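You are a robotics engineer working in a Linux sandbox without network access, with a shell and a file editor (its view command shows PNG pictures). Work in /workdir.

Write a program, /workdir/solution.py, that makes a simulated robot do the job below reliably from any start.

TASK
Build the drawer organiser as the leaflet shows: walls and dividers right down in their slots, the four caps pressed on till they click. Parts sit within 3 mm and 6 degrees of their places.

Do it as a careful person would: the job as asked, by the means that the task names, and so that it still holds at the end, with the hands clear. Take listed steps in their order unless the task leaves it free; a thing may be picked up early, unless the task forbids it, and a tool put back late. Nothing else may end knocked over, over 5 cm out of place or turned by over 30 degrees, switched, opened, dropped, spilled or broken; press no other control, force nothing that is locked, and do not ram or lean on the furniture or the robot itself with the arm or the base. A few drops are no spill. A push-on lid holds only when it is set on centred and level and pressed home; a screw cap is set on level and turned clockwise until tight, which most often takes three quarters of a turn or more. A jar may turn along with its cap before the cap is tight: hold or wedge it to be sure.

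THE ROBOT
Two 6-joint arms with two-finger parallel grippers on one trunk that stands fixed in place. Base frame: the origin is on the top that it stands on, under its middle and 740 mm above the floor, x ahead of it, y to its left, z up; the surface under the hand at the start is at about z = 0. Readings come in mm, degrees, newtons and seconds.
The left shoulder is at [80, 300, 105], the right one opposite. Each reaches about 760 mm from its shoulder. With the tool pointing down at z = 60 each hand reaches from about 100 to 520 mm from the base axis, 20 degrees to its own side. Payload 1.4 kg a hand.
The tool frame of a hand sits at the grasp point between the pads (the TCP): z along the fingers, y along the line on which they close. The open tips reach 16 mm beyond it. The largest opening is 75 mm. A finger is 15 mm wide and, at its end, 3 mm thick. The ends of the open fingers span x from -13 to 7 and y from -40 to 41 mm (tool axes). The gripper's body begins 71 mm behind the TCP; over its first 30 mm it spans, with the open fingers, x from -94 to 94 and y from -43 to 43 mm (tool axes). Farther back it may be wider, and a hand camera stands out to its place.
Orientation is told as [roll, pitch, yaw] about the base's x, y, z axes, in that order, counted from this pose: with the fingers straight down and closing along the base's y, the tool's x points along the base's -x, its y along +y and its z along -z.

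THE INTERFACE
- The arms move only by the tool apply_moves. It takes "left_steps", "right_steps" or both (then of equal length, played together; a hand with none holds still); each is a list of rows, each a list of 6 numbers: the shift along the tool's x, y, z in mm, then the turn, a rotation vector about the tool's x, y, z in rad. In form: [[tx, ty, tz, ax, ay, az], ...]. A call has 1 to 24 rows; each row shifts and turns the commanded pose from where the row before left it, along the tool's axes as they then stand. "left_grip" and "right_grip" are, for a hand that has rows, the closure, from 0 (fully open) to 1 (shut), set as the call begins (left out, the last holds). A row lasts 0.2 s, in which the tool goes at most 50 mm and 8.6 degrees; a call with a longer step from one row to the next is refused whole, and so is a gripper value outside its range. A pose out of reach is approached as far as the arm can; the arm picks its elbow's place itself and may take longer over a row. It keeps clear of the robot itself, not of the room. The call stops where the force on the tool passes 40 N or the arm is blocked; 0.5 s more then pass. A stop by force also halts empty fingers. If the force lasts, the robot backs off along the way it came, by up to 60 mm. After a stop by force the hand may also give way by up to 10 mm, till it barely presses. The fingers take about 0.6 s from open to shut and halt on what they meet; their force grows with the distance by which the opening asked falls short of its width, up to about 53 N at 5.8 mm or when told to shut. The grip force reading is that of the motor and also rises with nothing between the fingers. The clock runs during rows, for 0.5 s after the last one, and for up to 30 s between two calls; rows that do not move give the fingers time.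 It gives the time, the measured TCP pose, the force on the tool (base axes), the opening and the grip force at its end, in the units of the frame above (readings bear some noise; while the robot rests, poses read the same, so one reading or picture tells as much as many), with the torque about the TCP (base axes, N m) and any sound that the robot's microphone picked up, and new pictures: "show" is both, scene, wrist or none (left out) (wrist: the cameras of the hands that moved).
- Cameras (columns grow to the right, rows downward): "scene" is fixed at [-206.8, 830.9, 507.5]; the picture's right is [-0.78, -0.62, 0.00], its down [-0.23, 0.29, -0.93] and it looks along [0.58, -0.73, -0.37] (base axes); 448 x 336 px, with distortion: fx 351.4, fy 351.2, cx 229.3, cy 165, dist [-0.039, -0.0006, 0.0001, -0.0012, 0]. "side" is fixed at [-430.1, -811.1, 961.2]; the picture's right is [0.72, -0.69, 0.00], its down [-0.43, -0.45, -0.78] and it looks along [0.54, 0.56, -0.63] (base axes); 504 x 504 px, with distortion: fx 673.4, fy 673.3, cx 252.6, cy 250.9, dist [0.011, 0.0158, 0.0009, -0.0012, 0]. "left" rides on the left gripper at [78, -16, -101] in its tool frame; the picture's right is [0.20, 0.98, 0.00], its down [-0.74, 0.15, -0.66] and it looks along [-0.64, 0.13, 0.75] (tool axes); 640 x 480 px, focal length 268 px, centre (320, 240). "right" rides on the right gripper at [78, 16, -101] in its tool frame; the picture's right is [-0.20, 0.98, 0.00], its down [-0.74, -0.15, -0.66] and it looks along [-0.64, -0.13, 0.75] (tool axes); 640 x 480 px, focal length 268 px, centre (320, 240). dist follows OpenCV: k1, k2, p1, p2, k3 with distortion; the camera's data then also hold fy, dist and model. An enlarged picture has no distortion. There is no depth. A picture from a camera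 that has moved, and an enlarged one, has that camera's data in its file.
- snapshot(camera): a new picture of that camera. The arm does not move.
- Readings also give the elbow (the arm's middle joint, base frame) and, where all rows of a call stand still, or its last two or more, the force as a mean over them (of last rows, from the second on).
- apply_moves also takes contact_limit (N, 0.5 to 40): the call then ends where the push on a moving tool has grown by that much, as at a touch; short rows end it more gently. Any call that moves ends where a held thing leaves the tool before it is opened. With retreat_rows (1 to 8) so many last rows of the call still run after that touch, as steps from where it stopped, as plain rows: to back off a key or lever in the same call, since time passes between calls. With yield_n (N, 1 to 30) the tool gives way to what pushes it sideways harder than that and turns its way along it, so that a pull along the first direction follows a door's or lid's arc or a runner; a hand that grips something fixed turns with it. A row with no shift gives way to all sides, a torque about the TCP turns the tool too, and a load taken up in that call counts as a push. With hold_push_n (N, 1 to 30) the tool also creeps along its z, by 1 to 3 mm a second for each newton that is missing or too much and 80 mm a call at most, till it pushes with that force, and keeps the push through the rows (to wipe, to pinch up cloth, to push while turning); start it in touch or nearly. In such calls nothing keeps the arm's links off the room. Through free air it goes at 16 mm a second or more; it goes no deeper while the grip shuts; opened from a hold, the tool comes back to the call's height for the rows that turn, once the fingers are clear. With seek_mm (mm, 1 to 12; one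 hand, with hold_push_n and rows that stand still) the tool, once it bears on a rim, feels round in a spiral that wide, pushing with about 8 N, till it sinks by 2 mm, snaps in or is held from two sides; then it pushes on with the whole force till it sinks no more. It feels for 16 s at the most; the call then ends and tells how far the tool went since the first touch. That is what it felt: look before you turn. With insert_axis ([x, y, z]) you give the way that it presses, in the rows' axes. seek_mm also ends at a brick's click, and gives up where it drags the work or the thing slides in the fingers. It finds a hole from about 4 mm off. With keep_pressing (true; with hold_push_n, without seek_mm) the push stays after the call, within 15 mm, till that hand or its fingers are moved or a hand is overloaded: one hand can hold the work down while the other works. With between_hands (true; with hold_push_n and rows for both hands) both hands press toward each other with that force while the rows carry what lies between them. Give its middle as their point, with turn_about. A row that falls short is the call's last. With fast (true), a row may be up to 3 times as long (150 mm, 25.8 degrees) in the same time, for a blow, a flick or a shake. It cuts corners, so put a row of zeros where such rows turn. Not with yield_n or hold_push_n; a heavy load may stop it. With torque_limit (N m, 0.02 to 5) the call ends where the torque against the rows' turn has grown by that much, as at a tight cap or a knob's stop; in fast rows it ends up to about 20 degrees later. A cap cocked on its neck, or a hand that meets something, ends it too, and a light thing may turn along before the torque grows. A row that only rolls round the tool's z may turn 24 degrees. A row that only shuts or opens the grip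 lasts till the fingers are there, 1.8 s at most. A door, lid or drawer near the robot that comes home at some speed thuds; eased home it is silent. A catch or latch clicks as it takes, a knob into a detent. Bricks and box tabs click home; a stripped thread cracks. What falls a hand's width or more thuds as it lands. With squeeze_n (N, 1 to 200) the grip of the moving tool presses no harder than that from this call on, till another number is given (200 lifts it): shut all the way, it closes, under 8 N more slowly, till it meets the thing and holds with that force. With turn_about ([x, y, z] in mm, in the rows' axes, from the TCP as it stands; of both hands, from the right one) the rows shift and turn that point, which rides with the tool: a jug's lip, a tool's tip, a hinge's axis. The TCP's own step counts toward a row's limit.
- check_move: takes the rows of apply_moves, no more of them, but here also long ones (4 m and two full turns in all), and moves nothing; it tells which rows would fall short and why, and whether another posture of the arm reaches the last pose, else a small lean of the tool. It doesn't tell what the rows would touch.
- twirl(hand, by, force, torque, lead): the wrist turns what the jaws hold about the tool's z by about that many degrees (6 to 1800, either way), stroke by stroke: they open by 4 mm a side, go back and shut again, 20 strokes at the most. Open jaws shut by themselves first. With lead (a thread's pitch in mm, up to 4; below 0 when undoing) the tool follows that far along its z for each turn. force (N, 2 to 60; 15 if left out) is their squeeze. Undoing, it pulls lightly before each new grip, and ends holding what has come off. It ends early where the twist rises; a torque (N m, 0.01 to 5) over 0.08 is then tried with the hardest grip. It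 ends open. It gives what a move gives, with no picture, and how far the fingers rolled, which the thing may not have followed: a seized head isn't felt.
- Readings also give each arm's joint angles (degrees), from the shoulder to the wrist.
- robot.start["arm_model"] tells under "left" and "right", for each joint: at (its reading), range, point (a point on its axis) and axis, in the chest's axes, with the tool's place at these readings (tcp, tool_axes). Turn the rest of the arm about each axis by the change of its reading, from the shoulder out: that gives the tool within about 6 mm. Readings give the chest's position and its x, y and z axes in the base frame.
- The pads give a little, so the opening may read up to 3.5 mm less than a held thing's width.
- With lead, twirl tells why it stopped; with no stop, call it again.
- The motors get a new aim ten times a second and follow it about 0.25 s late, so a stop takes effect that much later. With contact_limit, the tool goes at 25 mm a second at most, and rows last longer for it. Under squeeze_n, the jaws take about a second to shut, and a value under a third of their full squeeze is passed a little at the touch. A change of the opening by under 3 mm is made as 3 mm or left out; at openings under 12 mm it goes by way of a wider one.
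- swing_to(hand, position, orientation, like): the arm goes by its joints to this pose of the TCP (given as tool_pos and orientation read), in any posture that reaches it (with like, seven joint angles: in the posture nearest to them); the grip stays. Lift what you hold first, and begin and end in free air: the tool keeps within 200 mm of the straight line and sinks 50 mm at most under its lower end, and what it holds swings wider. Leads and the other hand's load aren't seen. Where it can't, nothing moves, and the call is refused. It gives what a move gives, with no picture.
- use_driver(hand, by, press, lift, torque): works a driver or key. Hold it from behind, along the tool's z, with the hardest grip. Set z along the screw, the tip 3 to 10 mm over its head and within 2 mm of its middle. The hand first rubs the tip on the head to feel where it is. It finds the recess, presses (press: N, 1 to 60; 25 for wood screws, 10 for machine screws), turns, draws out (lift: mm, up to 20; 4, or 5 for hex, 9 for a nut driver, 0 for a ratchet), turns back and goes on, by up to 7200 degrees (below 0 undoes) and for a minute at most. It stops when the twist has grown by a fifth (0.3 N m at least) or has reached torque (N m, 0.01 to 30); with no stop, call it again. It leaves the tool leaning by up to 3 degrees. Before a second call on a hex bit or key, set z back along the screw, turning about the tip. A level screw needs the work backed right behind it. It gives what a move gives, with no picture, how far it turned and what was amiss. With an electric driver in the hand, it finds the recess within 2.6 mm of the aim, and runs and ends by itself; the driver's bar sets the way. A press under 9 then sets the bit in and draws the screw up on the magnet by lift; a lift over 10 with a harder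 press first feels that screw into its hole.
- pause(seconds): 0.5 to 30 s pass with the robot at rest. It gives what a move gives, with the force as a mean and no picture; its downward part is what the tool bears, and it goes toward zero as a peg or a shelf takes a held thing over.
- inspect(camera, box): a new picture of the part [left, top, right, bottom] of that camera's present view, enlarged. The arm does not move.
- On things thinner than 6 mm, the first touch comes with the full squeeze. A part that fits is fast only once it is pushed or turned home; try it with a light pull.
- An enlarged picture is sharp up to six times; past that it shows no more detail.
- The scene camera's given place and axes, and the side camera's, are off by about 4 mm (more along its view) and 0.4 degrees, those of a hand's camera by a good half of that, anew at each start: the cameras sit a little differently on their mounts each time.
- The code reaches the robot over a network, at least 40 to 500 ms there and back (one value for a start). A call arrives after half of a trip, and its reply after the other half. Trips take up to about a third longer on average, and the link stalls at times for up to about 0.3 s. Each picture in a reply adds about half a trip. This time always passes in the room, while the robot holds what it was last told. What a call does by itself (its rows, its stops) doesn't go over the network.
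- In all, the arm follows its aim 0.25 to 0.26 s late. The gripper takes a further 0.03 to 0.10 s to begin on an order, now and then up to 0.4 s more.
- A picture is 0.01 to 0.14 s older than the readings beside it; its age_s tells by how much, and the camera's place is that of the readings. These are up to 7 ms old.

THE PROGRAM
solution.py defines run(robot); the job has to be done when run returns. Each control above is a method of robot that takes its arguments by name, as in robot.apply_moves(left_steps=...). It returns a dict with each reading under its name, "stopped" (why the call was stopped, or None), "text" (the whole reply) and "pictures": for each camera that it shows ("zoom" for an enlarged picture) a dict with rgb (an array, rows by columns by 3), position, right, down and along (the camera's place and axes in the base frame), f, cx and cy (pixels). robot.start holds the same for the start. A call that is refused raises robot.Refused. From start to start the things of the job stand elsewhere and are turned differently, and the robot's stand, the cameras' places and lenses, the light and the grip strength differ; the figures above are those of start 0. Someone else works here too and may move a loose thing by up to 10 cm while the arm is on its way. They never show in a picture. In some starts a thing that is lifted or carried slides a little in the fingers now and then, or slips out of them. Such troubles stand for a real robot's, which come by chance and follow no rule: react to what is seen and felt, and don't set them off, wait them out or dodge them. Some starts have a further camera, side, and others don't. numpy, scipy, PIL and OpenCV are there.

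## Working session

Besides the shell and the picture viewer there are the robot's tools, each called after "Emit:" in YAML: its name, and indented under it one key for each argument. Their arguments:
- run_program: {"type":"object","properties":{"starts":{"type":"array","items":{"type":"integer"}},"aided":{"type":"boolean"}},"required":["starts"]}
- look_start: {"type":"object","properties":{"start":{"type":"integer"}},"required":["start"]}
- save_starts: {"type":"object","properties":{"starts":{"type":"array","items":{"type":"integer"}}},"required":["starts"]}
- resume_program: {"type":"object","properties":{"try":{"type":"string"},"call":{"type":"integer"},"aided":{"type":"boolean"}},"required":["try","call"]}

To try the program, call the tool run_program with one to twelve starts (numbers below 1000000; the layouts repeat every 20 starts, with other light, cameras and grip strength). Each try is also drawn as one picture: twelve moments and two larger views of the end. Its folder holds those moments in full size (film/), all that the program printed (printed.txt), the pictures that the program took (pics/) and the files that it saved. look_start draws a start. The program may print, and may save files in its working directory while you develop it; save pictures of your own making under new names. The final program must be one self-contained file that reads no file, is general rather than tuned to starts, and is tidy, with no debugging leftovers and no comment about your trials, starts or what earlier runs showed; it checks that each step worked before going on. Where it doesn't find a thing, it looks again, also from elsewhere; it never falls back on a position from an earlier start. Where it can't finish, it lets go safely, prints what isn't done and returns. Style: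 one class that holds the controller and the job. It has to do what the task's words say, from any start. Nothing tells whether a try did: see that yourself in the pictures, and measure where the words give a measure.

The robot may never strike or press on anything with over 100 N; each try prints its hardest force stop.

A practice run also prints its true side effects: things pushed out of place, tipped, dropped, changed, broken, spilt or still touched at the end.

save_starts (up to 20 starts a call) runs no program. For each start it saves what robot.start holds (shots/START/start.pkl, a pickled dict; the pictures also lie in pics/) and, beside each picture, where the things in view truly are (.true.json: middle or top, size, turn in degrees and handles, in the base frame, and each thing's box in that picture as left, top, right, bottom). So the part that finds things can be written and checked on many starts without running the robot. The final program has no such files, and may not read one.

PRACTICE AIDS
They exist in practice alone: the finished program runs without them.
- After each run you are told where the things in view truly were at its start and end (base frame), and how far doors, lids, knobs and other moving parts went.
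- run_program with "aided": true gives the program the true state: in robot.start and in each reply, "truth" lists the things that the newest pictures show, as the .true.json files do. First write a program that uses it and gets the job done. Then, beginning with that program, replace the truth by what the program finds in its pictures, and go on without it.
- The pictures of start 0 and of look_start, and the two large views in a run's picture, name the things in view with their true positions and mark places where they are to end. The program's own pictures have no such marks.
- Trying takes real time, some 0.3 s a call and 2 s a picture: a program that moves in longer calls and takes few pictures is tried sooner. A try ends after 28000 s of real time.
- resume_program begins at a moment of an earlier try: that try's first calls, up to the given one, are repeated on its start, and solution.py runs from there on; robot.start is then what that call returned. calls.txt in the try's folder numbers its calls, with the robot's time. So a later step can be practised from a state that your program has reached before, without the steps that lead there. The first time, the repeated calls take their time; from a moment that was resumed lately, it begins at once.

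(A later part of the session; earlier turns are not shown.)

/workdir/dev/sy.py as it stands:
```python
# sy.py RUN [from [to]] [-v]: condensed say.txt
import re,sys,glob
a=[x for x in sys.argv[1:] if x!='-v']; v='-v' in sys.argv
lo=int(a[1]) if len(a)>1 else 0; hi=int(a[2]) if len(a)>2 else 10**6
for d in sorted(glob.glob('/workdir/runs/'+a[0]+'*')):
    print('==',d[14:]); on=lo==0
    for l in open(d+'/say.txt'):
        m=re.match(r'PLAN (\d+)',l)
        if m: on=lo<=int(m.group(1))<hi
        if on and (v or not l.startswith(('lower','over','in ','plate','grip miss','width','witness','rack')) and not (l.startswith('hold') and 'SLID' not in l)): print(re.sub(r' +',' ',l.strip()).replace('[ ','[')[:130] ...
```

Emit:
run_program:
  starts: [180,181,182,183,184,185,186,187,195,197]
  aided: true

```text
start 180: the program ran to its end; ended at 2160 s after 1078 calls; force stops 0; side effects: none; picture: runs/038_start180/film.png
truly, at the start (base frame, mm): organiser bottom middle [310.0, -68.0, 6.0], turned -1.0 degrees; corner post middle [377.0, 328.0, 41.0], turned -166.0 degrees; corner post middle [435.0, 96.0, 32.0], turned 102.0 degrees; corner post middle [405.0, 224.0, 41.0], turned -90.0 degrees; corner post middle [375.0, 130.0, 41.0], turned -27.0 degrees; long organiser wall middle [248.0, 255.0, 37.0], turned -90.0 degrees; short organiser wall middle [353.0, -248.0, 37.0], turned -11.0 degrees; long organiser wall middle [294.0, 255.0, 37.0], turned -90.0 degrees; short organiser wall middle [344.0, -295.0, 37.0], turned -11.0 degrees; long divider middle [340.0, 255.0, 37.0], turned -90.0 degrees; cross divider middle [335.0, -342.0, 37.0], turned -11.0 degrees; cross divider middle [326.0, -389.0, 37.0], turned -11.0 degrees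; cross divider middle [317.0, -436.0, 37.0], turned -11.0 degrees; post cap middle [438.0, 359.0, 18.0], turned 39.0 degrees; post cap middle [470.0, 286.0, 19.0], turned -90.0 degrees; post cap middle [470.0, 224.0, 19.0], turned -90.0 degrees
truly, at the end (base frame, mm): organiser bottom middle [310.0, -68.0, 6.0], turned -1.0 degrees; corner post middle [435.0, 18.0, 35.0], turned 179.0 degrees; corner post middle [431.0, -158.0, 35.0], turned 89.0 degrees; corner post middle [189.0, 23.0, 35.0], turned -91.0 degrees; corner post middle [185.0, -153.0, 35.0], turned -1.0 degrees; long organiser wall middle [308.0, -156.0, 40.0], turned -1.0 degrees; short organiser wall middle [433.0, -70.0, 40.0], turned 89.0 degrees; long organiser wall middle [312.0, 21.0, 40.0], turned -1.0 degrees; short organiser wall middle [187.0, -66.0, 40.0], turned 89.0 degrees; long divider middle [309.0, -68.0, 40.0], turned -1.0 degrees; cross divider middle [356.0, -68.0, 40.0], turned 89.0 degrees; cross divider middle [294.0, -67.0, 40.0], turned 88.0 degrees; cross divider middle [240.0, -66.0, 40.0], turned 89.0 degrees; post cap middle [435.0, 18.0, 68.0], turned -2.0 degrees; post cap middle [431.0, -158.0, 68.0], turned -1.0 degrees; post cap middle [185.0, -153.0, 68.0], turned -1.0 degrees
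The organiser is built.
failed 4

start 181: the program ran to its end; ended at 2510 s after 1108 calls; force stops 0; side effects: none; picture: runs/038_start181/film.png
truly, at the start (base frame, mm): organiser bottom middle [351.0, 23.0, 6.0], turned -177.0 degrees; corner post middle [405.0, 448.0, 41.0], turned -90.0 degrees; corner post middle [390.0, 201.0, 32.0], turned -43.0 degrees; corner post middle [405.0, 324.0, 41.0], turned -90.0 degrees; corner post middle [405.0, 262.0, 41.0], turned -90.0 degrees; long organiser wall middle [248.0, 355.0, 37.0], turned -90.0 degrees; short organiser wall middle [335.0, -160.0, 37.0], turned 0.0 degrees; long organiser wall middle [294.0, 355.0, 37.0], turned -90.0 degrees; short organiser wall middle [335.0, -208.0, 37.0], turned 0.0 degrees; long divider middle [340.0, 355.0, 37.0], turned -90.0 degrees; cross divider middle [335.0, -256.0, 37.0], turned 0.0 degrees; cross divider middle [334.0, -304.0, 37.0], turned 0.0 degrees; cross divider middle [334.0, -352.0, 37.0], turned 0.0 degrees; post cap middle [496.0, 455.0, 18.0], turned -170.0 degrees; post cap middle [431.0, 376.0, 18.0], turned 86.0 degrees; post cap middle [470.0, 324.0, 19.0], turned -90.0 degrees
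truly, at the end (base frame, mm): organiser bottom middle [348.0, 23.0, 6.0], turned -178.0 degrees; corner post middle [229.0, -70.0, 35.0], turned 2.0 degrees; corner post middle [467.0, 116.0, 35.0], turned -177.0 degrees; corner post middle [475.0, -60.0, 35.0], turned 92.0 degrees; corner post middle [222.0, 105.0, 35.0], turned -87.0 degrees; long organiser wall middle [352.0, -65.0, 40.0], turned -177.0 degrees; short organiser wall middle [471.0, 28.0, 40.0], turned -88.0 degrees; long organiser wall middle [344.0, 111.0, 40.0], turned -177.0 degrees; short organiser wall middle [225.0, 17.0, 40.0], turned 92.0 degrees; long divider middle [348.0, 23.0, 40.0], turned -177.0 degrees; cross divider middle [418.0, 26.0, 40.0], turned 92.0 degrees; cross divider middle [364.0, 23.0, 40.0], turned 92.0 degrees; cross divider middle [302.0, 21.0, 40.0], turned 92.0 degrees; post cap middle [475.0, -60.0, 68.0], turned -178.0 degrees; post cap middle [467.0, 116.0, 68.0], turned 93.0 degrees; post cap middle [229.0, -70.0, 68.0], turned -178.0 degrees
The organiser is built.
failed 1

start 182: the program ran to its end; ended at 1871 s after 873 calls; force stops 0; side effects: none; picture: runs/038_start182/film.png
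truly, at the start (base frame, mm): organiser bottom middle [325.0, 47.0, 6.0], turned 91.0 degrees; corner post middle [405.0, 448.0, 41.0], turned -90.0 degrees; corner post middle [470.0, 234.0, 41.0], turned -148.0 degrees; corner post middle [369.0, 308.0, 38.0], turned -5.0 degrees; corner post middle [384.0, 166.0, 24.0], turned 30.0 degrees; long organiser wall middle [248.0, 355.0, 37.0], turned -90.0 degrees; short organiser wall middle [283.0, -167.0, 37.0], turned 4.0 degrees; long organiser wall middle [294.0, 355.0, 37.0], turned -90.0 degrees; short organiser wall middle [286.0, -214.0, 37.0], turned 4.0 degrees; long divider middle [338.0, 355.0, 37.0], turned -90.0 degrees; cross divider middle [289.0, -262.0, 37.0], turned 4.0 degrees; cross divider middle [293.0, -310.0, 37.0], turned 4.0 degrees; cross divider middle [296.0, -358.0, 37.0], turned 4.0 degrees; post cap middle [470.0, 448.0, 19.0], turned -90.0 degrees; post cap middle [446.0, 361.0, 17.0], turned 33.0 degrees; post cap middle [494.0, 306.0, 17.0], turned 55.0 degrees
truly, at the end (base frame, mm): organiser bottom middle [325.0, 47.0, 6.0], turned 91.0 degrees; corner post middle [239.0, -78.0, 35.0], turned 1.0 degrees; corner post middle [411.0, 172.0, 35.0], turned -179.0 degrees; corner post middle [235.0, 169.0, 35.0], turned -89.0 degrees; corner post middle [416.0, -74.0, 35.0], turned 91.0 degrees; long organiser wall middle [413.0, 49.0, 40.0], turned 91.0 degrees; short organiser wall middle [327.0, -76.0, 40.0], turned 1.0 degrees; long organiser wall middle [237.0, 46.0, 40.0], turned 91.0 degrees; short organiser wall middle [323.0, 171.0, 40.0], turned 1.0 degrees; long divider middle [325.0, 48.0, 40.0], turned 91.0 degrees; cross divider middle [325.0, 32.0, 40.0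], turned 1.0 degrees; cross divider middle [326.0, -22.0, 40.0], turned 1.0 degrees; cross divider middle [324.0, 94.0, 40.0], turned 1.0 degrees; post cap middle [239.0, -78.0, 68.0], turned -179.0 degrees; post cap middle [411.0, 172.0, 68.0], turned 91.0 degrees; post cap middle [235.0, 169.0, 68.0], turned 91.0 degrees
The organiser is built.
failed 1

start 183: the program ran to its end; ended at 1807 s after 855 calls; force stops 0; side effects: none; picture: runs/038_start183/film.png
truly, at the start (base frame, mm): organiser bottom middle [360.0, -50.0, 6.0], turned -90.0 degrees; corner post middle [398.0, 350.0, 41.0], turned -93.0 degrees; corner post middle [524.0, 85.0, 32.0], turned -73.0 degrees; corner post middle [392.0, 226.0, 41.0], turned -93.0 degrees; corner post middle [389.0, 164.0, 41.0], turned -93.0 degrees; long organiser wall middle [237.0, 265.0, 37.0], turned -93.0 degrees; short organiser wall middle [322.0, -244.0, 37.0], turned -7.0 degrees; long organiser wall middle [283.0, 263.0, 37.0], turned -93.0 degrees; short organiser wall middle [316.0, -292.0, 37.0], turned -7.0 degrees; long divider middle [329.0, 260.0, 37.0], turned -93.0 degrees; cross divider middle [310.0, -339.0, 37.0], turned -7.0 degrees; cross divider middle [304.0, -387.0, 37.0], turned -7.0 degrees; cross divider middle [298.0, -435.0, 37.0], turned -7.0 degrees; post cap middle [463.0, 347.0, 19.0], turned -93.0 degrees; post cap middle [434.0, 277.0, 18.0], turned -80.0 degrees; post cap middle [481.0, 227.0, 17.0], turned 2.0 degrees
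truly, at the end (base frame, mm): organiser bottom middle [360.0, -50.0, 6.0], turned -90.0 degrees; corner post middle [272.0, -173.0, 35.0], turned 0.0 degrees; corner post middle [448.0, 73.0, 35.0], turned -180.0 degrees; corner post middle [272.0, 73.0, 35.0], turned -90.0 degrees; corner post middle [448.0, -173.0, 35.0], turned 90.0 degrees; long organiser wall middle [448.0, -51.0, 40.0], turned -90.0 degrees; short organiser wall middle [360.0, 73.0, 40.0], turned 0.0 degrees; long organiser wall middle [272.0, -50.0, 40.0], turned -90.0 degrees; short organiser wall middle [360.0, -173.0, 40.0], turned 0.0 degrees; long divider middle [360.0, -51.0, 40.0], turned -90.0 degrees; cross divider middle [359.0, 19.0, 40.0], turned 0.0 degrees; cross divider middle [359.0, -35.0, 40.0], turned 0.0 degrees; cross divider middle [360.0, -96.0, 40.0], turned 0.0 degrees; post cap middle [272.0, 73.0, 68.0], turned 0.0 degrees; post cap middle [448.0, 73.0, 68.0], turned -90.0 degrees; post cap middle [272.0, -173.0, 68.0], turned 0.0 degrees
The organiser is built.
failed 1

start 184: the program ran to its end; ended at 2111 s after 928 calls; force stops 0; side effects: none; picture: runs/038_start184/film.png
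truly, at the start (base frame, mm): organiser bottom middle [371.0, -158.0, 6.0], turned -1.0 degrees; corner post middle [355.0, 248.0, 41.0], turned -90.0 degrees; corner post middle [355.0, 186.0, 41.0], turned -90.0 degrees; corner post middle [393.0, 7.0, 18.0], turned 29.0 degrees; corner post middle [319.0, 56.0, 37.0], turned 90.0 degrees; long organiser wall middle [198.0, 155.0, 37.0], turned -90.0 degrees; short organiser wall middle [239.0, -365.0, 37.0], turned 5.0 degrees; long organiser wall middle [244.0, 155.0, 37.0], turned -90.0 degrees; short organiser wall middle [243.0, -412.0, 37.0], turned 5.0 degrees; long divider middle [288.0, 155.0, 37.0], turned -90.0 degrees; cross divider middle [247.0, -460.0, 37.0], turned 5.0 degrees; cross divider middle [250.0, -508.0, 37.0], turned 5.0 degrees; cross divider middle [254.0, -556.0, 37.0], turned 5.0 degrees; post cap middle [451.0, 240.0, 18.0], turned 85.0 degrees; post cap middle [420.0, 186.0, 19.0], turned -90.0 degrees; post cap middle [383.0, 136.0, 18.0], turned 122.0 degrees
truly, at the end (base frame, mm): organiser bottom middle [371.0, -157.0, 6.0], turned -1.0 degrees; corner post middle [492.0, -249.0, 35.0], turned 89.0 degrees; corner post middle [496.0, -72.0, 35.0], turned 179.0 degrees; corner post middle [250.0, -67.0, 35.0], turned -91.0 degrees; corner post middle [246.0, -243.0, 35.0], turned -1.0 degrees; long organiser wall middle [374.0, -70.0, 40.0], turned 179.0 degrees; short organiser wall middle [494.0, -161.0, 40.0], turned -91.0 degrees; long organiser wall middle [369.0, -246.0, 40.0], turned 179.0 degrees; short organiser wall middle [248.0, -155.0, 40.0], turned 89.0 degrees; long divider middle [371.0, -158.0, 40.0], turned 179.0 degrees; cross divider middle [325.0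, -157.0, 40.0], turned 89.0 degrees; cross divider middle [441.0, -160.0, 40.0], turned -91.0 degrees; cross divider middle [387.0, -159.0, 40.0], turned 89.0 degrees; post cap middle [246.0, -243.0, 68.0], turned -1.0 degrees; post cap middle [492.0, -249.0, 68.0], turned 179.0 degrees; post cap middle [496.0, -72.0, 68.0], turned 89.0 degrees
The organiser is built.
failed 3

start 185: the program ran to its end; ended at 1865 s after 931 calls; force stops 0; side effects: none; picture: runs/038_start185/film.png
truly, at the start (base frame, mm): organiser bottom middle [393.0, 20.0, 6.0], turned -176.0 degrees; corner post middle [405.0, 448.0, 41.0], turned -90.0 degrees; corner post middle [405.0, 386.0, 41.0], turned -90.0 degrees; corner post middle [443.0, 232.0, 41.0], turned 159.0 degrees; corner post middle [438.0, 280.0, 41.0], turned -21.0 degrees; long organiser wall middle [248.0, 355.0, 37.0], turned -90.0 degrees; short organiser wall middle [341.0, -155.0, 37.0], turned 4.0 degrees; long organiser wall middle [294.0, 355.0, 37.0], turned -90.0 degrees; short organiser wall middle [344.0, -203.0, 37.0], turned 4.0 degrees; long divider middle [340.0, 355.0, 37.0], turned -90.0 degrees; cross divider middle [347.0, -251.0, 37.0], turned 4.0 degrees; cross divider middle [351.0, -298.0, 37.0], turned 4.0 degrees; cross divider middle [354.0, -346.0, 37.0], turned 4.0 degrees; post cap middle [470.0, 448.0, 19.0], turned -90.0 degrees; post cap middle [501.0, 386.0, 18.0], turned 59.0 degrees; post cap middle [527.0, 277.0, 15.0], turned 97.0 degrees
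truly, at the end (base frame, mm): organiser bottom middle [393.0, 20.0, 6.0], turned -176.0 degrees; corner post middle [264.0, 98.0, 35.0], turned -86.0 degrees; corner post middle [277.0, -77.0, 35.0], turned 4.0 degrees; corner post middle [523.0, -59.0, 35.0], turned 94.0 degrees; corner post middle [509.0, 117.0, 35.0], turned -176.0 degrees; long organiser wall middle [399.0, -68.0, 40.0], turned -176.0 degrees; short organiser wall middle [516.0, 29.0, 40.0], turned -86.0 degrees; long organiser wall middle [386.0, 108.0, 40.0], turned -176.0 degrees; short organiser wall middle [270.0, 10.0, 40.0], turned 94.0 degrees; long divider middle [393.0, 19.0, 40.0], turned -176.0 degrees; cross divider middle [463.0, 24.0, 40.0], turned 94.0 degrees; cross divider middle [409.0, 21.0, 40.0], turned 94.0 degrees; cross divider middle [347.0, 16.0, 40.0], turned 94.0 degrees; post cap middle [523.0, -59.0, 68.0], turned -85.0 degrees; post cap middle [277.0, -77.0, 68.0], turned 4.0 degrees; post cap middle [264.0, 98.0, 68.0], turned 94.0 degrees
The organiser is built.
failed 2

start 186: the program ran to its end; ended at 2141 s after 1067 calls; force stops 0; side effects: none; picture: runs/038_start186/film.png
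truly, at the start (base frame, mm): organiser bottom middle [355.0, -167.0, 6.0], turned 3.0 degrees; corner post middle [405.0, 248.0, 41.0], turned -90.0 degrees; corner post middle [405.0, 186.0, 41.0], turned -90.0 degrees; corner post middle [365.0, 93.0, 21.0], turned 18.0 degrees; corner post middle [455.0, -7.0, 12.0], turned 60.0 degrees; long organiser wall middle [248.0, 155.0, 37.0], turned -90.0 degrees; short organiser wall middle [282.0, -345.0, 37.0], turned 10.0 degrees; long organiser wall middle [294.0, 155.0, 37.0], turned -90.0 degrees; short organiser wall middle [290.0, -392.0, 37.0], turned 10.0 degrees; long divider middle [340.0, 155.0, 37.0], turned -90.0 degrees; cross divider middle [298.0, -440.0, 37.0], turned 10.0 degrees; cross divider middle [307.0, -487.0, 37.0], turned 10.0 degrees; cross divider middle [315.0, -534.0, 37.0], turned 10.0 degrees; post cap middle [470.0, 248.0, 19.0], turned -90.0 degrees; post cap middle [433.0, 146.0, 17.0], turned -8.0 degrees; post cap middle [470.0, 124.0, 19.0], turned -90.0 degrees
truly, at the end (base frame, mm): organiser bottom middle [356.0, -167.0, 6.0], turned 3.0 degrees; corner post middle [483.0, -249.0, 35.0], turned 93.0 degrees; corner post middle [474.0, -73.0, 35.0], turned -177.0 degrees; corner post middle [228.0, -85.0, 35.0], turned -87.0 degrees; corner post middle [237.0, -261.0, 35.0], turned 3.0 degrees; long organiser wall middle [351.0, -79.0, 40.0], turned -177.0 degrees; short organiser wall middle [479.0, -160.0, 40.0], turned 93.0 degrees; long organiser wall middle [360.0, -255.0, 40.0], turned -177.0 degrees; short organiser wall middle [232.0, -173.0, 40.0], turned 93.0 degrees; long divider middle [356.0, -167.0, 40.0], turned -177.0 degrees; cross divider middle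 [426.0, -163.0, 40.0], turned 93.0 degrees; cross divider middle [372.0, -166.0, 40.0], turned 93.0 degrees; cross divider middle [310.0, -170.0, 40.0], turned 93.0 degrees; post cap middle [483.0, -249.0, 68.0], turned 3.0 degrees; post cap middle [474.0, -73.0, 68.0], turned 3.0 degrees; post cap middle [237.0, -261.0, 68.0], turned -177.0 degrees
The organiser is built.
failed 3

start 187: the program ran to its end; ended at 2017 s after 918 calls; force stops 0; side effects: none; picture: runs/038_start187/film.png
truly, at the start (base frame, mm): organiser bottom middle [440.0, 56.0, 6.0], turned 89.0 degrees; corner post middle [405.0, 448.0, 41.0], turned -90.0 degrees; corner post middle [405.0, 386.0, 41.0], turned -90.0 degrees; corner post middle [405.0, 324.0, 41.0], turned -90.0 degrees; corner post middle [405.0, 262.0, 41.0], turned -90.0 degrees; long organiser wall middle [248.0, 355.0, 37.0], turned -90.0 degrees; short organiser wall middle [333.0, -158.0, 37.0], turned 12.0 degrees; long organiser wall middle [294.0, 355.0, 37.0], turned -90.0 degrees; short organiser wall middle [343.0, -205.0, 37.0], turned 12.0 degrees; long divider middle [340.0, 355.0, 37.0], turned -90.0 degrees; cross divider middle [352.0, -252.0, 37.0], turned 12.0 degrees; cross divider middle [362.0, -299.0, 37.0], turned 12.0 degrees; cross divider middle [372.0, -346.0, 37.0], turned 12.0 degrees; post cap middle [451.0, 465.0, 18.0], turned 60.0 degrees; post cap middle [500.0, 370.0, 18.0], turned -62.0 degrees; post cap middle [470.0, 324.0, 19.0], turned -90.0 degrees
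truly, at the end (base frame, mm): organiser bottom middle [440.0, 56.0, 6.0], turned 89.0 degrees; corner post middle [354.0, 181.0, 35.0], turned -91.0 degrees; corner post middle [530.0, 177.0, 35.0], turned 179.0 degrees; corner post middle [526.0, -69.0, 35.0], turned 89.0 degrees; corner post middle [349.0, -65.0, 35.0], turned -1.0 degrees; long organiser wall middle [352.0, 58.0, 40.0], turned 89.0 degrees; short organiser wall middle [438.0, -67.0, 40.0], turned -1.0 degrees; long organiser wall middle [528.0, 54.0, 40.0], turned 89.0 degrees; short organiser wall middle [442.0, 179.0, 40.0], turned -1.0 degrees; long divider middle [440.0, 56.0, 40.0], turned 89.0 degrees; cross divider middle [439.0, -14.0, 40.0], turned -1.0 degrees; cross divider middle [439.0, 40.0, 40.0], turned -1.0 degrees; cross divider middle [440.0, 102.0, 40.0], turned -1.0 degrees; post cap middle [354.0, 181.0, 68.0], turned 178.0 degrees; post cap middle [349.0, -65.0, 68.0], turned 179.0 degrees; post cap middle [530.0, 177.0, 68.0], turned -91.0 degrees
The organiser is built.
failed 3

start 195: the program ran to its end; ended at 1993 s after 864 calls; force stops 0; side effects: none; picture: runs/038_start195/film.png
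truly, at the start (base frame, mm): organiser bottom middle [326.0, -23.0, 6.0], turned 174.0 degrees; corner post middle [405.0, 348.0, 41.0], turned -90.0 degrees; corner post middle [405.0, 286.0, 41.0], turned -90.0 degrees; corner post middle [381.0, 208.0, 41.0], turned 127.0 degrees; corner post middle [442.0, 137.0, 41.0], turned -105.0 degrees; long organiser wall middle [248.0, 255.0, 37.0], turned -90.0 degrees; short organiser wall middle [356.0, -255.0, 37.0], turned 1.0 degrees; long organiser wall middle [294.0, 255.0, 37.0], turned -90.0 degrees; short organiser wall middle [357.0, -303.0, 37.0], turned 1.0 degrees; long divider middle [340.0, 255.0, 37.0], turned -90.0 degrees; cross divider middle [359.0, -351.0, 37.0], turned 1.0 degrees; cross divider middle [360.0, -399.0, 37.0], turned 1.0 degrees; cross divider middle [361.0, -447.0, 37.0], turned 1.0 degrees; post cap middle [470.0, 348.0, 19.0], turned -90.0 degrees; post cap middle [470.0, 286.0, 19.0], turned -90.0 degrees; post cap middle [493.0, 193.0, 17.0], turned -90.0 degrees
truly, at the end (base frame, mm): organiser bottom middle [326.0, -23.0, 6.0], turned 174.0 degrees; corner post middle [213.0, 77.0, 35.0], turned -96.0 degrees; corner post middle [195.0, -98.0, 35.0], turned -6.0 degrees; corner post middle [440.0, -124.0, 35.0], turned 84.0 degrees; corner post middle [458.0, 51.0, 35.0], turned 174.0 degrees; long organiser wall middle [336.0, 64.0, 40.0], turned -6.0 degrees; short organiser wall middle [204.0, -11.0, 40.0], turned -96.0 degrees; long organiser wall middle [317.0, -111.0, 40.0], turned -6.0 degrees; short organiser wall middle [449.0, -37.0, 40.0], turned 84.0 degrees; long divider middle [326.0, -24.0, 40.0], turned -6.0 degrees; cross divider middle [372.0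, -29.0, 40.0], turned 84.0 degrees; cross divider middle [310.0, -22.0, 40.0], turned 84.0 degrees; cross divider middle [256.0, -17.0, 40.0], turned 84.0 degrees; post cap middle [440.0, -124.0, 68.0], turned -96.0 degrees; post cap middle [458.0, 51.0, 68.0], turned -96.0 degrees; post cap middle [213.0, 77.0, 68.0], turned 174.0 degrees
The organiser is built.
failed 6

start 197: the program ran to its end; ended at 1962 s after 969 calls; force stops 0; side effects: none; picture: runs/038_start197/film.png
truly, at the start (base frame, mm): organiser bottom middle [437.0, 53.0, 6.0], turned 177.0 degrees; corner post middle [466.0, 458.0, 30.0], turned -91.0 degrees; corner post middle [516.0, 203.0, 32.0], turned 68.0 degrees; corner post middle [405.0, 324.0, 41.0], turned -90.0 degrees; corner post middle [371.0, 193.0, 12.0], turned -56.0 degrees; long organiser wall middle [248.0, 355.0, 37.0], turned -90.0 degrees; short organiser wall middle [329.0, -163.0, 37.0], turned 11.0 degrees; long organiser wall middle [294.0, 355.0, 37.0], turned -90.0 degrees; short organiser wall middle [338.0, -211.0, 37.0], turned 11.0 degrees; long divider middle [340.0, 355.0, 37.0], turned -90.0 degrees; cross divider middle [346.0, -258.0, 37.0], turned 11.0 degrees; cross divider middle [355.0, -305.0, 37.0], turned 11.0 degrees; cross divider middle [364.0, -352.0, 37.0], turned 11.0 degrees; post cap middle [378.0, 449.0, 18.0], turned -76.0 degrees; post cap middle [430.0, 395.0, 17.0], turned 106.0 degrees; post cap middle [470.0, 324.0, 19.0], turned -90.0 degrees
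truly, at the end (base frame, mm): organiser bottom middle [419.0, 49.0, 6.0], turned 177.0 degrees; corner post middle [302.0, 144.0, 35.0], turned -94.0 degrees; corner post middle [537.0, -47.0, 35.0], turned 86.0 degrees; corner post middle [548.0, 129.0, 35.0], turned 177.0 degrees; corner post middle [291.0, -32.0, 35.0], turned -3.0 degrees; long organiser wall middle [414.0, -39.0, 40.0], turned 176.0 degrees; short organiser wall middle [543.0, 42.0, 40.0], turned 87.0 degrees; long organiser wall middle [425.0, 137.0, 40.0], turned 177.0 degrees; short organiser wall middle [296.0, 56.0, 40.0], turned 87.0 degrees; long divider middle [419.0, 49.0, 40.0], turned 177.0 degrees; cross divider middle [489.0, 45.0, 40.0], turned 86.0 degrees; cross divider middle [435.0, 48.0, 40.0], turned 87.0 degrees; cross divider middle [374.0, 52.0, 40.0], turned 86.0 degrees; post cap middle [548.0, 129.0, 68.0], turned -93.0 degrees; post cap middle [537.0, -47.0, 68.0], turned 86.0 degrees; post cap middle [291.0, -32.0, 68.0], turned 177.0 degrees
The organiser is built.
failed 1
```

```bash
cd /workdir/dev; for s in 180 181 182 183 184 185 186 187 195 197; do echo "== $s"; python3 sy.py 038_start$s | grep -v '^seat\|^sight\|^tip\|^push\|snap\|^checkp' | awk '/^INJECT/{on=1} on{print; n++} n>13{exit}' | cut -c1-112 | sed 's/ t[0-9]* cpu.*//'; done
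```

```text
== 180
INJECT 370 long wall [253.3 199.6 121.3]
LOST long wall 0.00 [253.2 199.4 121.5]
FAILED 373
panel long wall [255.8 187.7 40. ] 0.51 0.70
examine long wall [252.2 186.1 33.6] q 0.88 mg 184.99 col 0.98 tilt 33.32
PLAN 433 long wall loose [271. 260. 8.] -> [0. 88.] left put 2.98
PLAN 444 long wall held [273. 261. 8.] -> [0. 88.] left put 1.67
PLAN 470 short wall loose [327. -290. 8.] -> [-123. 0.] right put 1.32
PLAN 480 short wall held [328. -290. 8.] -> [-123. 0.] right put 0.80
hold 2 0.52 0.67 194 mv 3.55 SLID [-0.3 -0.2 0.3 0. 2.6 0.2]
PLAN 548 long wall loose [237. 185. 11.] -> [0. -88.] right hand over 14.29
FAILED 562
examine long wall [259.5 187.3 24.8] q 0.82 mg 176.82 col 1.04 tilt 90.31
PLAN 570 long wall loose [232. 183. 25.] -> [0. -88.] left hand over 12.75
== 181
INJECT 595 long divider [387.8 189.9 143.2]
LOST long divider 0.00 [387.5 189.1 143.1]
FAILED 598
panel long divider [356.9 194. 18.5] 0.83 0.77
examine long divider [357.3 194.3 18.4] q 0.84 mg 187.13 col 1.02 tilt 88.15
PLAN 666 long divider loose [370. 170. 17.] -> [0. 0.] left hand over 34.84
PLAN 672 long divider held [370. 170. 17.] -> [0. 0.] left hand over 34.14
PLAN 686 long divider held [262. -70. 130.] -> [0. 0.] right hand over 10.73
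PLAN 703 long divider held [398. -105. 159.] -> [0. 0.] left put 1.05
PLAN 725 cross divider loose [334. -253. 10.] -> [-70.2 0. ] right put 2.57
PLAN 734 cross divider held [335. -253. 9.] -> [-70.2 0. ] right put 1.52
PLAN 751 cross divider loose [334. -301. 10.] -> [-16. 0.] right put 2.20
PLAN 759 cross divider held [335. -301. 9.] -> [-16. 0.] right put 1.44
PLAN 778 cross divider loose [334. -349. 10.] -> [45.8 0. ] right put 1.91
== 182
INJECT 429 long wall [235.9 45.9 117.6]
LOST long wall 0.00 [235.6 45.4 117.9]
FAILED 432
panel long wall [235.4 45.4 39.1] 0.85 0.70
examine long wall [235.6 45.3 39.3] q 0.88 mg 170.78 col 0.83 tilt 0.13
PLAN 497 long divider loose [338. 355. 9.] -> [0. 0.] left put 1.61
PLAN 504 long divider held [334. 357. 10.] -> [0. 0.] left put 1.04
hold 1 0.82 0.91 85 mv 5.72 SLID [1.4 0.5 3.4 0.3 0.9 -0.2]
hold 2 0.42 0.86 282 mv 4.20 SLID [1.4 -0.2 -3.6 -0.6 -0.4 0.3]
PLAN 544 cross divider loose [288. -264. 8.] -> [-16. 0.] right put 2.04
PLAN 551 cross divider held [291. -266. 7.] -> [-16. 0.] right put 1.34
hold 2 0.47 0.82 176 mv 2.61 SLID [1.7 0.4 -3.9 0.4 0.2 -0.3]
PLAN 612 cross divider loose [291. -312. 8.] -> [-70.2 0. ] right put 1.88
PLAN 620 cross divider held [294. -313. 8.] -> [-70.2 0. ] right put 1.06
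== 183
INJECT 498 long divider [367.4 -21.2 122.2]
LOST long divider 0.00 [368.1 -22.3 123.1]
FAILED 501
panel long divider [367.5 -22.9 69.3] 0.83 0.67
examine long divider [367.5 -22.7 69. ] q 0.90 mg 189.73 col 0.95 tilt 15.37
PLAN 557 long divider loose [368. -15. 42.] -> [0. 0.] right put 2.21
PLAN 565 long divider held [368. -15. 43.] -> [0. 0.] right put 1.04
PLAN 600 cross divider loose [306. -340. 9.] -> [-70.2 0. ] right put 2.05
PLAN 608 cross divider held [307. -340. 9.] -> [-70.2 0. ] right put 1.33
PLAN 625 cross divider loose [300. -387. 9.] -> [-16. 0.] right put 1.88
PLAN 631 cross divider held [302. -387. 9.] -> [-16. 0.] right put 1.13
PLAN 649 cross divider loose [293. -435. 9.] -> [45.8 0. ] right put 1.67
PLAN 659 cross divider held [295. -435. 8.] -> [45.8 0. ] right put 1.01
examine cap [200. -52. 8.5] q 0.88 mg 118.47 col 0.89 tilt 42.74
== 184
INJECT 527 cross divider [312.9 -336.7 156.6]
LOST cross divider 0.00 [313.5 -336.3 156.3]
FAILED 530
panel cross divider [326.5 -369.3 17.4] 0.80 0.83
examine cross divider [326.1 -368.8 17.5] q 0.85 mg 144.89 col 1.08 tilt 75.03
PLAN 589 cross divider loose [235. -511. 9.] -> [-70.2 0. ] right put 1.85
PLAN 595 cross divider held [235. -511. 9.] -> [-70.2 0. ] right put 1.15
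PLAN 618 cross divider loose [238. -559. 9.] -> [-16. 0.] right put 1.67
PLAN 624 cross divider held [240. -558. 9.] -> [-16. 0.] right put 0.97
PLAN 648 cross divider loose [345. -351. 10.] -> [45.8 0. ] right hand over 12.63
PLAN 655 cross divider held [344. -351. 11.] -> [45.8 0. ] right hand over 10.64
PLAN 671 cross divider held [304. -32. 117.] -> [45.8 0. ] left put 1.37
PLAN 711 cap loose [377. 132. 18.] -> [-123. -88.] right put 4.34
PLAN 721 cap held [377. 133. 17.] -> [-123. -88.] right put 1.84
== 185
INJECT 482 cross divider [409.7 22.2 160.1]
LOST cross divider 0.00 [409.9 23.7 159.8]
FAILED 485
panel cross divider [412. 8.7 75.2] 0.65 0.68
examine cross divider [412. 11.4 73.9] q 0.63 mg 22.65 col 0.79 tilt 18.31
PLAN 555 cross divider loose [413. 3. 48.] -> [-16. 0.] left put 2.77
PLAN 562 cross divider held [413. 6. 47.] -> [-16. 0.] left put 1.15
hold 1 0.50 0.88 77 mv 14.33 SLID [13.7 0.6 -3.4 0.3 0.3 0.1]
hold 2 0.59 0.71 218 mv 1.05 SLID [0.9 -0.7 -2.6 -0.1 0.2 0.3]
FAILED 571
PLAN 571 cross divider held [413. 6. 47.] -> [-16. 0.] left put 4.46
PLAN 597 cross divider loose [358. -343. 10.] -> [45.8 0. ] right put 2.09
PLAN 610 cross divider held [359. -343. 9.] -> [45.8 0. ] right put 1.38
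PLAN 634 cap loose [469. 453. 21.] -> [-123. 88.] left put 6.75
== 186
INJECT 834 cap [482.1 -249.6 93.1]
LOST cap 0.00 [483. -250.5 94.5]
FAILED 837
examine cap [428.6 -299.9 8.1] q 0.82 mg 89.57 col 0.86 tilt 41.21
PLAN 895 cap loose [475. 247. 19.] -> [-123. 88.] left set down 9.73
PLAN 907 cap held [475. 246. 19.] -> [-123. 88.] left set down 7.48
PLAN 920 cap loose [186. 112. 8.] -> [-123. 88.] right put 2.98
PLAN 932 cap held [186. 111. 9.] -> [-123. 88.] right put 1.52
PLAN 958 cap loose [429. -300. 8.] -> [123. 88.] right put 4.61
PLAN 967 cap held [429. -300. 8.] -> [123. 88.] right put 2.47
hold 1 0.75 0.93 32 mv 7.02 SLID [-3.4 -0.2 3.2 1. -9.1 -0. ]
FAILED 970
PLAN 970 cap held [429. -300. 8.] -> [123. 88.] right put 5.76
hold 2 0.42 0.73 67 mv 6.35 SLID [3.6 -0.7 -3.4 -0.5 7.4 0.2]
== 187
INJECT 290 post [338.6 -69. 66.8]
FAILED 292
PLAN 292 post held [397. 259. 19.] -> [-123. 88.] left put 4.09
hold 2 0.39 0.88 207 mv 23.40 SLID [7.9 0.2 21.5 -0.1 0.2 -0. ]
FAILED 299
PLAN 299 post held [397. 259. 19.] -> [-123. 88.] left set down 5.90
PLAN 316 post loose [245. -90. 9.] -> [-123. 88.] right put 1.27
PLAN 329 post held [246. -91. 9.] -> [-123. 88.] right put 0.79
PLAN 346 post loose [399. 444. 19.] -> [123. 88.] left put 1.28
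PLAN 357 post held [399. 444. 19.] -> [123. 88.] left put 0.74
PLAN 396 long wall loose [286. 352. 9.] -> [0. -88.] left hand over 15.20
PLAN 409 long wall held [286. 352. 9.] -> [0. -88.] left hand over 14.17
FAILED 412
PLAN 412 long wall held [286. 352. 9.] -> [0. -88.] left hand over 14.24
== 195
INJECT 275 short wall [447.8 -122.8 149.5]
LOST short wall 0.00 [447.5 -121. 150.5]
FAILED 278
[314] heard: thud
panel short wall [445.8 -123.7 96.4] 0.58 0.66
examine short wall [492.7 -156.4 8.6] q 0.84 mg 20.65 col 1.01 tilt 89.82
PLAN 325 short wall loose [369. -304. 9.] -> [123. 0.] right put 2.44
PLAN 334 short wall held [369. -306. 9.] -> [123. 0.] right put 1.51
PLAN 353 long wall loose [263. 254. 9.] -> [0. 88.] left put 1.81
PLAN 362 long wall held [264. 253. 9.] -> [0. 88.] left put 1.17
PLAN 386 long wall loose [309. 254. 9.] -> [0. -88.] left put 2.70
PLAN 396 long wall held [309. 252. 9.] -> [0. -88.] left put 1.65
PLAN 417 short wall loose [515. -172. 8.] -> [-123. 0.] right hand over 11.87
PLAN 425 short wall held [517. -171. 8.] -> [-123. 0.] right hand over 9.83
== 197
INJECT 415 short wall [293.5 53.8 118.7]
LOST short wall 0.00 [293.5 54.7 118.7]
FAILED 418
panel short wall [290.3 49.3 67.8] 0.87 0.81
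examine short wall [290.8 49.8 68.2] q 0.89 mg 45.10 col 0.98 tilt 23.20
PLAN 478 short wall loose [294. 39. 43.] -> [123. 0.] left put 2.11
PLAN 486 short wall held [292. 39. 43.] -> [123. 0.] left put 0.94
PLAN 508 long wall loose [290. 355. 9.] -> [0. -88.] left put 1.62
PLAN 516 long wall held [291. 355. 9.] -> [0. -88.] left put 0.99
PLAN 554 long divider loose [336. 354. 9.] -> [0. 0.] left put 1.78
PLAN 561 long divider held [336. 354. 10.] -> [0. 0.] left put 1.06
PLAN 589 cross divider loose [339. -260. 8.] -> [-70.2 0. ] right put 3.30
PLAN 596 cross divider held [340. -259. 8.] -> [-70.2 0. ] right put 1.84
hold 1 0.76 0.87 64 mv 1.74 SLID [1.2 -0.1 -1.4 -0.1 0.7 0. ]
```

```bash
cd /workdir/runs; for d in 038_*; do echo "$d calls $(tail -1 $d/log.txt | cut -d' ' -f1) failed $(grep -c FAILED $d/say.txt) slid $(grep -c SLID $d/say.txt) lost $(grep -c '^LOST' $d/say.txt) stop $(grep -c STOP $d/say.txt) noplate $(grep -c 'NO PLATE' $d/say.txt) high $(grep -c '^HIGH' $d/say.txt) nudge $(grep -c '^NUDGE' $d/say.txt) aside $(grep -c '^ASIDE' $d/say.txt) came $(grep -c 'CAME' $d/say.txt) thud $(grep -c 'thud' $d/say.txt) snaps $(grep -c 'snap' $d/say.txt)"; done; grep -h STOP 038_*/say.txt | cut -c1-140
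```

```text
038_start180 calls 1078 failed 4 slid 10 lost 1 stop 0 noplate 0 high 0 nudge 0 aside 0 came 0 thud 0 snaps 4
038_start181 calls 1108 failed 1 slid 0 lost 1 stop 0 noplate 2 high 0 nudge 0 aside 0 came 3 thud 1 snaps 4
038_start182 calls 873 failed 1 slid 5 lost 1 stop 0 noplate 0 high 0 nudge 0 aside 0 came 0 thud 0 snaps 4
038_start183 calls 855 failed 1 slid 3 lost 1 stop 0 noplate 0 high 0 nudge 0 aside 1 came 0 thud 0 snaps 4
038_start184 calls 928 failed 3 slid 3 lost 1 stop 0 noplate 0 high 0 nudge 0 aside 0 came 0 thud 0 snaps 4
038_start185 calls 931 failed 2 slid 5 lost 1 stop 0 noplate 0 high 0 nudge 3 aside 0 came 0 thud 0 snaps 4
038_start186 calls 1067 failed 3 slid 6 lost 1 stop 0 noplate 0 high 0 nudge 0 aside 0 came 0 thud 0 snaps 4
038_start187 calls 918 failed 3 slid 2 lost 0 stop 0 noplate 0 high 0 nudge 0 aside 1 came 0 thud 0 snaps 4
038_start195 calls 864 failed 6 slid 7 lost 1 stop 0 noplate 0 high 0 nudge 0 aside 0 came 0 thud 1 snaps 4
038_start197 calls 969 failed 1 slid 3 lost 1 stop 0 noplate 0 high 0 nudge 2 aside 0 came 0 thud 0 snaps 4
```

```bash
cd /workdir/dev; grep -n -B22 -A26 'CAME' ../runs/038_start181/say.txt | sed 's/  */ /g; s/ t[0-9]* cpu.*//' | cut -c1-130
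```

```text
3-examine post [386.3 204.1 32.4] q 0.88 mg 58.73 col 0.89 tilt 0.27
4-examine post [400.1 266. 42.2] q 0.92 mg 70.40 col 0.79 tilt 0.40
5-examine post [400.1 328.2 42.6] q 0.90 mg 71.82 col 0.74 tilt 0.27
6-examine post [399.5 452.2 43.5] q 0.89 mg 56.60 col 0.75 tilt 0.41
7-examine cap [425.6 380.4 18.5] q 0.78 mg 121.64 col 0.91 tilt 0.97
8-examine cap [490.3 459.9 19.5] q 0.87 mg 128.61 col 0.92 tilt 3.60
9-examine cap [545.2 215.9 9.2] q 0.85 mg 102.38 col 0.90 tilt 0.72
10-examine cap [465.3 328.5 19.5] q 0.71 mg 81.76 col 0.75 tilt 2.15
11-direction [5.6 6.7]
12-checkpoint postpost 140
13-PLAN 140 post loose [400. 266. 19.] -> [-123. 88.] left put 4.09
14-sight post left q 0.82 255 [-0.4 -0.3 0.5 0.1 -0. -0.3]
15-grip miss [-0.3 -0.3 -0.2]
16-width 23.20
17-PLAN 146 post held [400. 266. 20.] -> [-123. 88.] left put 2.76
18-witness [0.5] [-220.9 -143. 184.9]
19-plate right 0.89 196 1 [-0. 0.2 0. ]
20-plate left 0.97 93 0 [ 0.3 -0.3 -0. ]
21-hold 2 0.82 0.83 244 mv 0.01 [ 0.1 -0.2 0.2 -0.1 -0.3 -0.1]
22-over [-0.2 1.5 10.3]
23-in 161 [-1.1 0.5 1. ]
24-lower 161 [-1.1 0.5 1. ] 0
25:CAME ALONG 23.70
26:CAME ALONG 23.40
27:CAME ALONG 23.50
28-plate left 0.48 319 1 [-2.2 -0.6 -0.7]
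29-plate right 0.88 233 0 [-0.3 0.3 -0.1]
30-seat post 0.07 0.09 276 [-0.4]
31-NO PLATE left 0.26 216
32-plate right 0.40 241 1 [-0.3 0. -0. ]
33-NO PLATE left 0.26 222
34-plate right 0.77 533 0 [ 0.1 -0.2 0. ]
35-seat post 0.09 0.15 363 [-0.1]
36-UNSEATED post
37-rack still 0.03 19
38-rack still 0.55 112
39-examine post [457.2 -79.1 13.6] q 0.12 mg 4.31 col 0.31 tilt 94.51
40-rack still 0.00 0
41-rack still 0.74 161
42-examine post [433.1 -80.6 20.3] q 0.23 mg 13.94 col 0.31 tilt 78.36
43-rack still 0.77 630
44-rack still 0.00 0
45-examine post [564.3 411.4 52.4] q 0.22 mg 3.88 col 0.46 tilt 50.54
46-rack still 0.00 0
47-rack still 0.69 353
48-examine post [472.8 -41. 13.1] q 0.23 mg 1.31 col 0.31 tilt 81.13
49-PLAN 257 post loose [400. 328. 20.] -> [-123. 88.] left put 3.51
50-[259] heard: thud
51-sight post left q 0.83 255 [-0.5 -0.5 -0.1 0.2 0.4 -0.1]
52-grip miss [ 0.8 -0.6 -0.3]
53-width 23.50
```

```bash
cd /workdir/dev; python3 sy.py 038_start195 410 700 | grep -v '^seat\|^tip\|^push\|snap\|^checkp' | cut -c1-112 | sed 's/ t[0-9]* cpu.*//' | head -40; python3 sy.py 038_start185 630 1000 | grep -v '^seat\|^sight\|^push\|snap\|^checkp' | cut -c1-112 | sed 's/ t[0-9]* cpu.*//' | grep -B2 -A2 NUDGE
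```

```text
== 038_start195
PLAN 417 short wall loose [515. -172. 8.] -> [-123. 0.] right hand over 11.87
sight short wall right q 0.90 137 [1.5 0.7 -1. 0.5 -0.5 0.1]
PLAN 425 short wall held [517. -171. 8.] -> [-123. 0.] right hand over 9.83
sight short wall left q 0.77 199 [-1.7 -0.9 0.7 -0.3 0.3 -0.1]
PLAN 438 short wall held [491. 61. 145.] -> [-123. 0.] left put 1.03
PLAN 476 long divider loose [355. 254. 9.] -> [0. 0.] left put 2.00
sight long divider left q 0.80 207 [0.3 -0.7 0.5 0.3 0. -0.1]
PLAN 488 long divider held [355. 253. 9.] -> [0. 0.] left put 1.22
hold 1 0.68 0.85 86 mv 8.46 SLID [-2.2 -0.1 5.3 0.7 -1.9 0.1]
hold 2 0.53 0.89 342 mv 2.18 SLID [3.1 0.2 -1.7 -0.6 1.7 -0.3]
PLAN 532 cross divider loose [370. -352. 9.] -> [45.8 0. ] right put 2.08
sight cross divider right q 0.90 134 [-0.4 -2. -0.2 -0. 0.1 0.2]
PLAN 544 cross divider held [369. -354. 9.] -> [45.8 0. ] right put 1.28
PLAN 565 cross divider loose [370. -400. 9.] -> [-16. 0.] right put 1.92
sight cross divider right q 0.95 108 [1.6 -2.1 -1. -0.1 0.1 0.4]
PLAN 575 cross divider held [372. -402. 8.] -> [-16. 0.] right put 1.10
PLAN 597 cross divider loose [371. -448. 9.] -> [-70.2 0. ] right put 1.86
sight cross divider right q 0.90 106 [1.2 -2.5 -1.1 0.2 0.1 0.2]
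PLAN 603 cross divider held [372. -450. 8.] -> [-70.2 0. ] right put 1.12
PLAN 632 cap loose [541. 95. 10.] -> [123. 88.] left put 3.67
sight cap left q 0.87 50 [0.4 0.1 -0.2 -0. -0.2 0.9]
PLAN 640 cap held [541. 95. 10.] -> [123. 88.] left put 3.87
hold 2 0.56 0.64 87 mv 30.33 SLID [9.8 1.2 28.1 0. 8.5 -0.1]
FAILED 647
PLAN 647 cap held [541. 95. 10.] -> [123. 88.] left put 4.41
hold 2 0.17 0.59 96 mv 25.00 SLID [11.5 -0. 21.4 -0.1 6.1 -0.3]
FAILED 656
PLAN 656 cap held [541. 95. 10.] -> [123. 88.] left put 7.60
hold 2 0.10 0.47 85 mv 29.68 SLID [14.5 -0.5 20.6 0.4 19.8 0.1]
FAILED 665
PLAN 665 cap held [541. 95. 10.] -> [123. 88.] left set down 9.46
hold 2 0.07 0.21 83 mv 51.64 SLID [-41.3 0.3 -24.6 0.4 17.3 0.6]
FAILED 673
LAY DOWN 673
examine cap [181.2 -197.8 8.7] q 0.82 mg 40.41 col 0.86 tilt 178.39
PLAN 689 cap loose [485. 285. 20.] -> [123. 88.] left put 4.18
sight cap left q 0.79 48 [-0.4 -1.5 -0.6 1.6 -0.1 -0. ]
examine cap [526.9 282.3 15.1] q 0.71 mg 84.14 col 0.88 tilt 118.20
tip left 14.18 2.58
NUDGE 18.09 [4.8 -89.9 0. ] 100.00 100.13 99.62
examine cap [544. 231.8 9.5] q 0.21 mg 35.72 col 0.65 tilt 92.62
examine cap [547.5 239.6 8.9] q 0.51 mg 71.67 col 0.73 tilt 179.89
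examine cap [546.4 239.2 9.6] q 0.79 mg 120.08 col 0.84 tilt 179.35
tip left 16.11 0.61
NUDGE 18.09 [-15. -4.2 0. ] 25.57 27.87 26.03
examine cap [530. 234.6 9. ] q 0.79 mg 81.08 col 0.85 tilt 178.61
tip left 16.59 2.22
NUDGE 18.09 [4. -55.8 0. ] 65.91 66.98 65.12
examine cap [539.5 189. 8.4] q 0.66 mg 59.78 col 0.86 tilt 176.90
examine cap [538.6 189.2 9.3] q 0.49 mg 73.82 col 0.81 tilt 170.91
```

```bash
cd /workdir/runs/038_start181; awk '$1>=159 && $1<=176' log.txt | cut -c1-170; ls o01[4-9]* o02[0-6]*; ls pics | sed -n '1,400p' | grep -E '^(14[5-9]|15[0-9]|16[0-9]|17[0-9]|18[0-9])_' | grep png | tr '\n' ' '
```

```text
159 apply_moves left rows 1 pos [479.2, -58.8, 47.6] F [-7.1, 6.1, -2.7] M [-0.06, -0.06, 0.01] w 23.2 J [37.0, 56.7, 0.0, 39.8, 62.1, 67.4, -47.5] left joints allow a tu
160 apply_moves left rows 1 pos [478.8, -58.1, 49.0] F [6.7, -4.4, 0.7] M [0.0, 0.06, 0.01] w 23.2 J [37.0, 56.5, 0.0, 39.9, 62.3, 67.4, -47.2] left joints allow a turn a
161 apply_moves left rows 6 pos [480.5, -57.9, 39.7] F [3.8, -1.9, 2.9] M [-0.02, -0.01, 0.03] w 23.2 J [36.8, 56.3, 0.0, 42.5, 59.8, 67.2, -47.7] left joints allow a tur
162 apply_moves left rows 1 pos [480.2, -57.7, 39.4] F [-1.5, 0.9, -0.5] M [0.0, 0.02, 0.0] w 23.2 J [36.9, 56.4, 0.0, 42.2, 60.1, 67.3, -47.7] left joints allow a turn a
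163 apply_moves left rows 3 pos [481.4, -58.7, 41.6] F [-1.8, 1.3, -0.7] M [-0.01, 0.01, 0.01] w 56.3 J [36.9, 56.7, 0.0, 41.4, 60.4, 67.2, -47.7] left joints allow a tur
164 apply_moves left rows 7 pos [477.5, -54.4, 68.9] F [-2.5, 1.9, -1.2] M [0.0, -0.02, -0.02] w 56.3 J [36.7, 64.2, 0.0, 19.8, 76.7, 67.2, -47.8] left joints allow a tur
165 apply_moves left rows 4 pos [478.6, -54.7, 69.7] F [-0.4, 0.2, 0.9] M [-0.03, -0.01, 0.01] w 23.7 J [36.8, 64.2, 0.0, 19.6, 76.5, 67.4, -47.9] left joints allow a tur
166 apply_moves left rows 3 pos [478.1, -55.0, 69.8] F [1.2, -0.3, 0.1] M [0.01, -0.03, -0.01] w 55.6 J [36.8, 64.2, 0.0, 19.6, 76.6, 67.5, -47.9] left joints allow a tur
167 apply_moves left rows 4 pos [477.5, -54.6, 70.1] F [-0.6, 1.1, -0.6] M [-0.04, -0.02, -0.01] w 23.4 J [36.7, 64.0, 0.0, 19.9, 76.7, 67.2, -47.9] left joints allow a t
168 apply_moves left rows 3 pos [476.9, -54.3, 67.0] F [0.9, -0.4, 0.1] M [0.01, 0.02, 0.01] w 56.4 J [36.8, 64.0, 0.0, 20.5, 76.4, 67.2, -47.9] left joints allow a turn 
169 apply_moves left rows 4 pos [476.3, -53.5, 66.6] F [0.8, 0.1, 0.0] M [0.02, -0.01, -0.01] w 23.5 J [36.8, 62.5, 0.0, 23.8, 74.7, 67.3, -47.9] left joints allow a turn
170 apply_moves right rows 24 pos [209.8, -479.6, 214.2] F [0.3, 1.8, -1.0] M [-0.08, 0.02, 0.03] w 0.0 J [-47.2, -24.4, 0.0, 105.9, 66.7, 93.3, -3.2] right joints allow 
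171 apply_moves right rows 6 pos [187.1, -482.0, 215.2] F [0.3, 0.1, -0.6] M [0.0, 0.01, 0.01] w 0.0 J [-55.1, -24.8, 0.0, 105.0, 69.9, 90.0, -0.1] right joints allow a t
172 apply_moves left rows 19 pos [316.0, 85.3, 229.9] F [0.6, -1.4, 0.3] M [-0.01, 0.02, 0.02] w 23.4 J [28.3, 4.2, 0.0, 79.4, 76.2, 55.4, -47.1] left joints allow a turn
173 apply_moves left rows 3 pos [316.0, 85.4, 229.9] F [1.4, -1.2, 1.2] M [0.05, -0.04, -0.03] w 23.4 J [28.2, 4.2, 0.0, 79.4, 76.2, 55.4, -47.1] left joints allow a turn
174 snapshot  taken
175 apply_moves left rows 24 pos [189.0, 479.8, 213.4] F [0.6, -0.7, -0.2] M [-0.04, 0.0, -0.02] w 23.4 J [-54.3, -24.9, 0.0, 105.4, 69.8, 90.0, 0.1] left joints allow a 
176 apply_moves right rows 21 pos [338.3, -113.3, 171.7] F [-0.7, -0.4, -0.1] M [-0.02, 0.01, 0.06] w 0.0 J [14.4, 8.7, 0.0, 93.2, 64.9, 52.4, 17.0] right joints allow a 
o0140_examine.jpg
o0142_sight.jpg
o0151_plate.jpg
o0152_plate.jpg
o0154_hold.jpg
o0174_plate.jpg
o0177_plate.jpg
o0181_noplate.jpg
o0185_plate.jpg
o0189_noplate.jpg
o0193_plate.jpg
o0201_examine.jpg
o0241_examine.jpg
o0249_examine.jpg
o0257_examine.jpg
o0260_sight.jpg
o0269_plate.jpg
147_zoom.png 149_zoom.png 151_zoom.png 155_zoom.png 157_zoom.png 159_zoom.png 163_zoom.png 165_zoom.png 167_zoom.png 169_zoom.png 173_zoom.png 175_zoom.png 185_right.png 186_left.png 187_zoom.png 188_zoom.png 
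```

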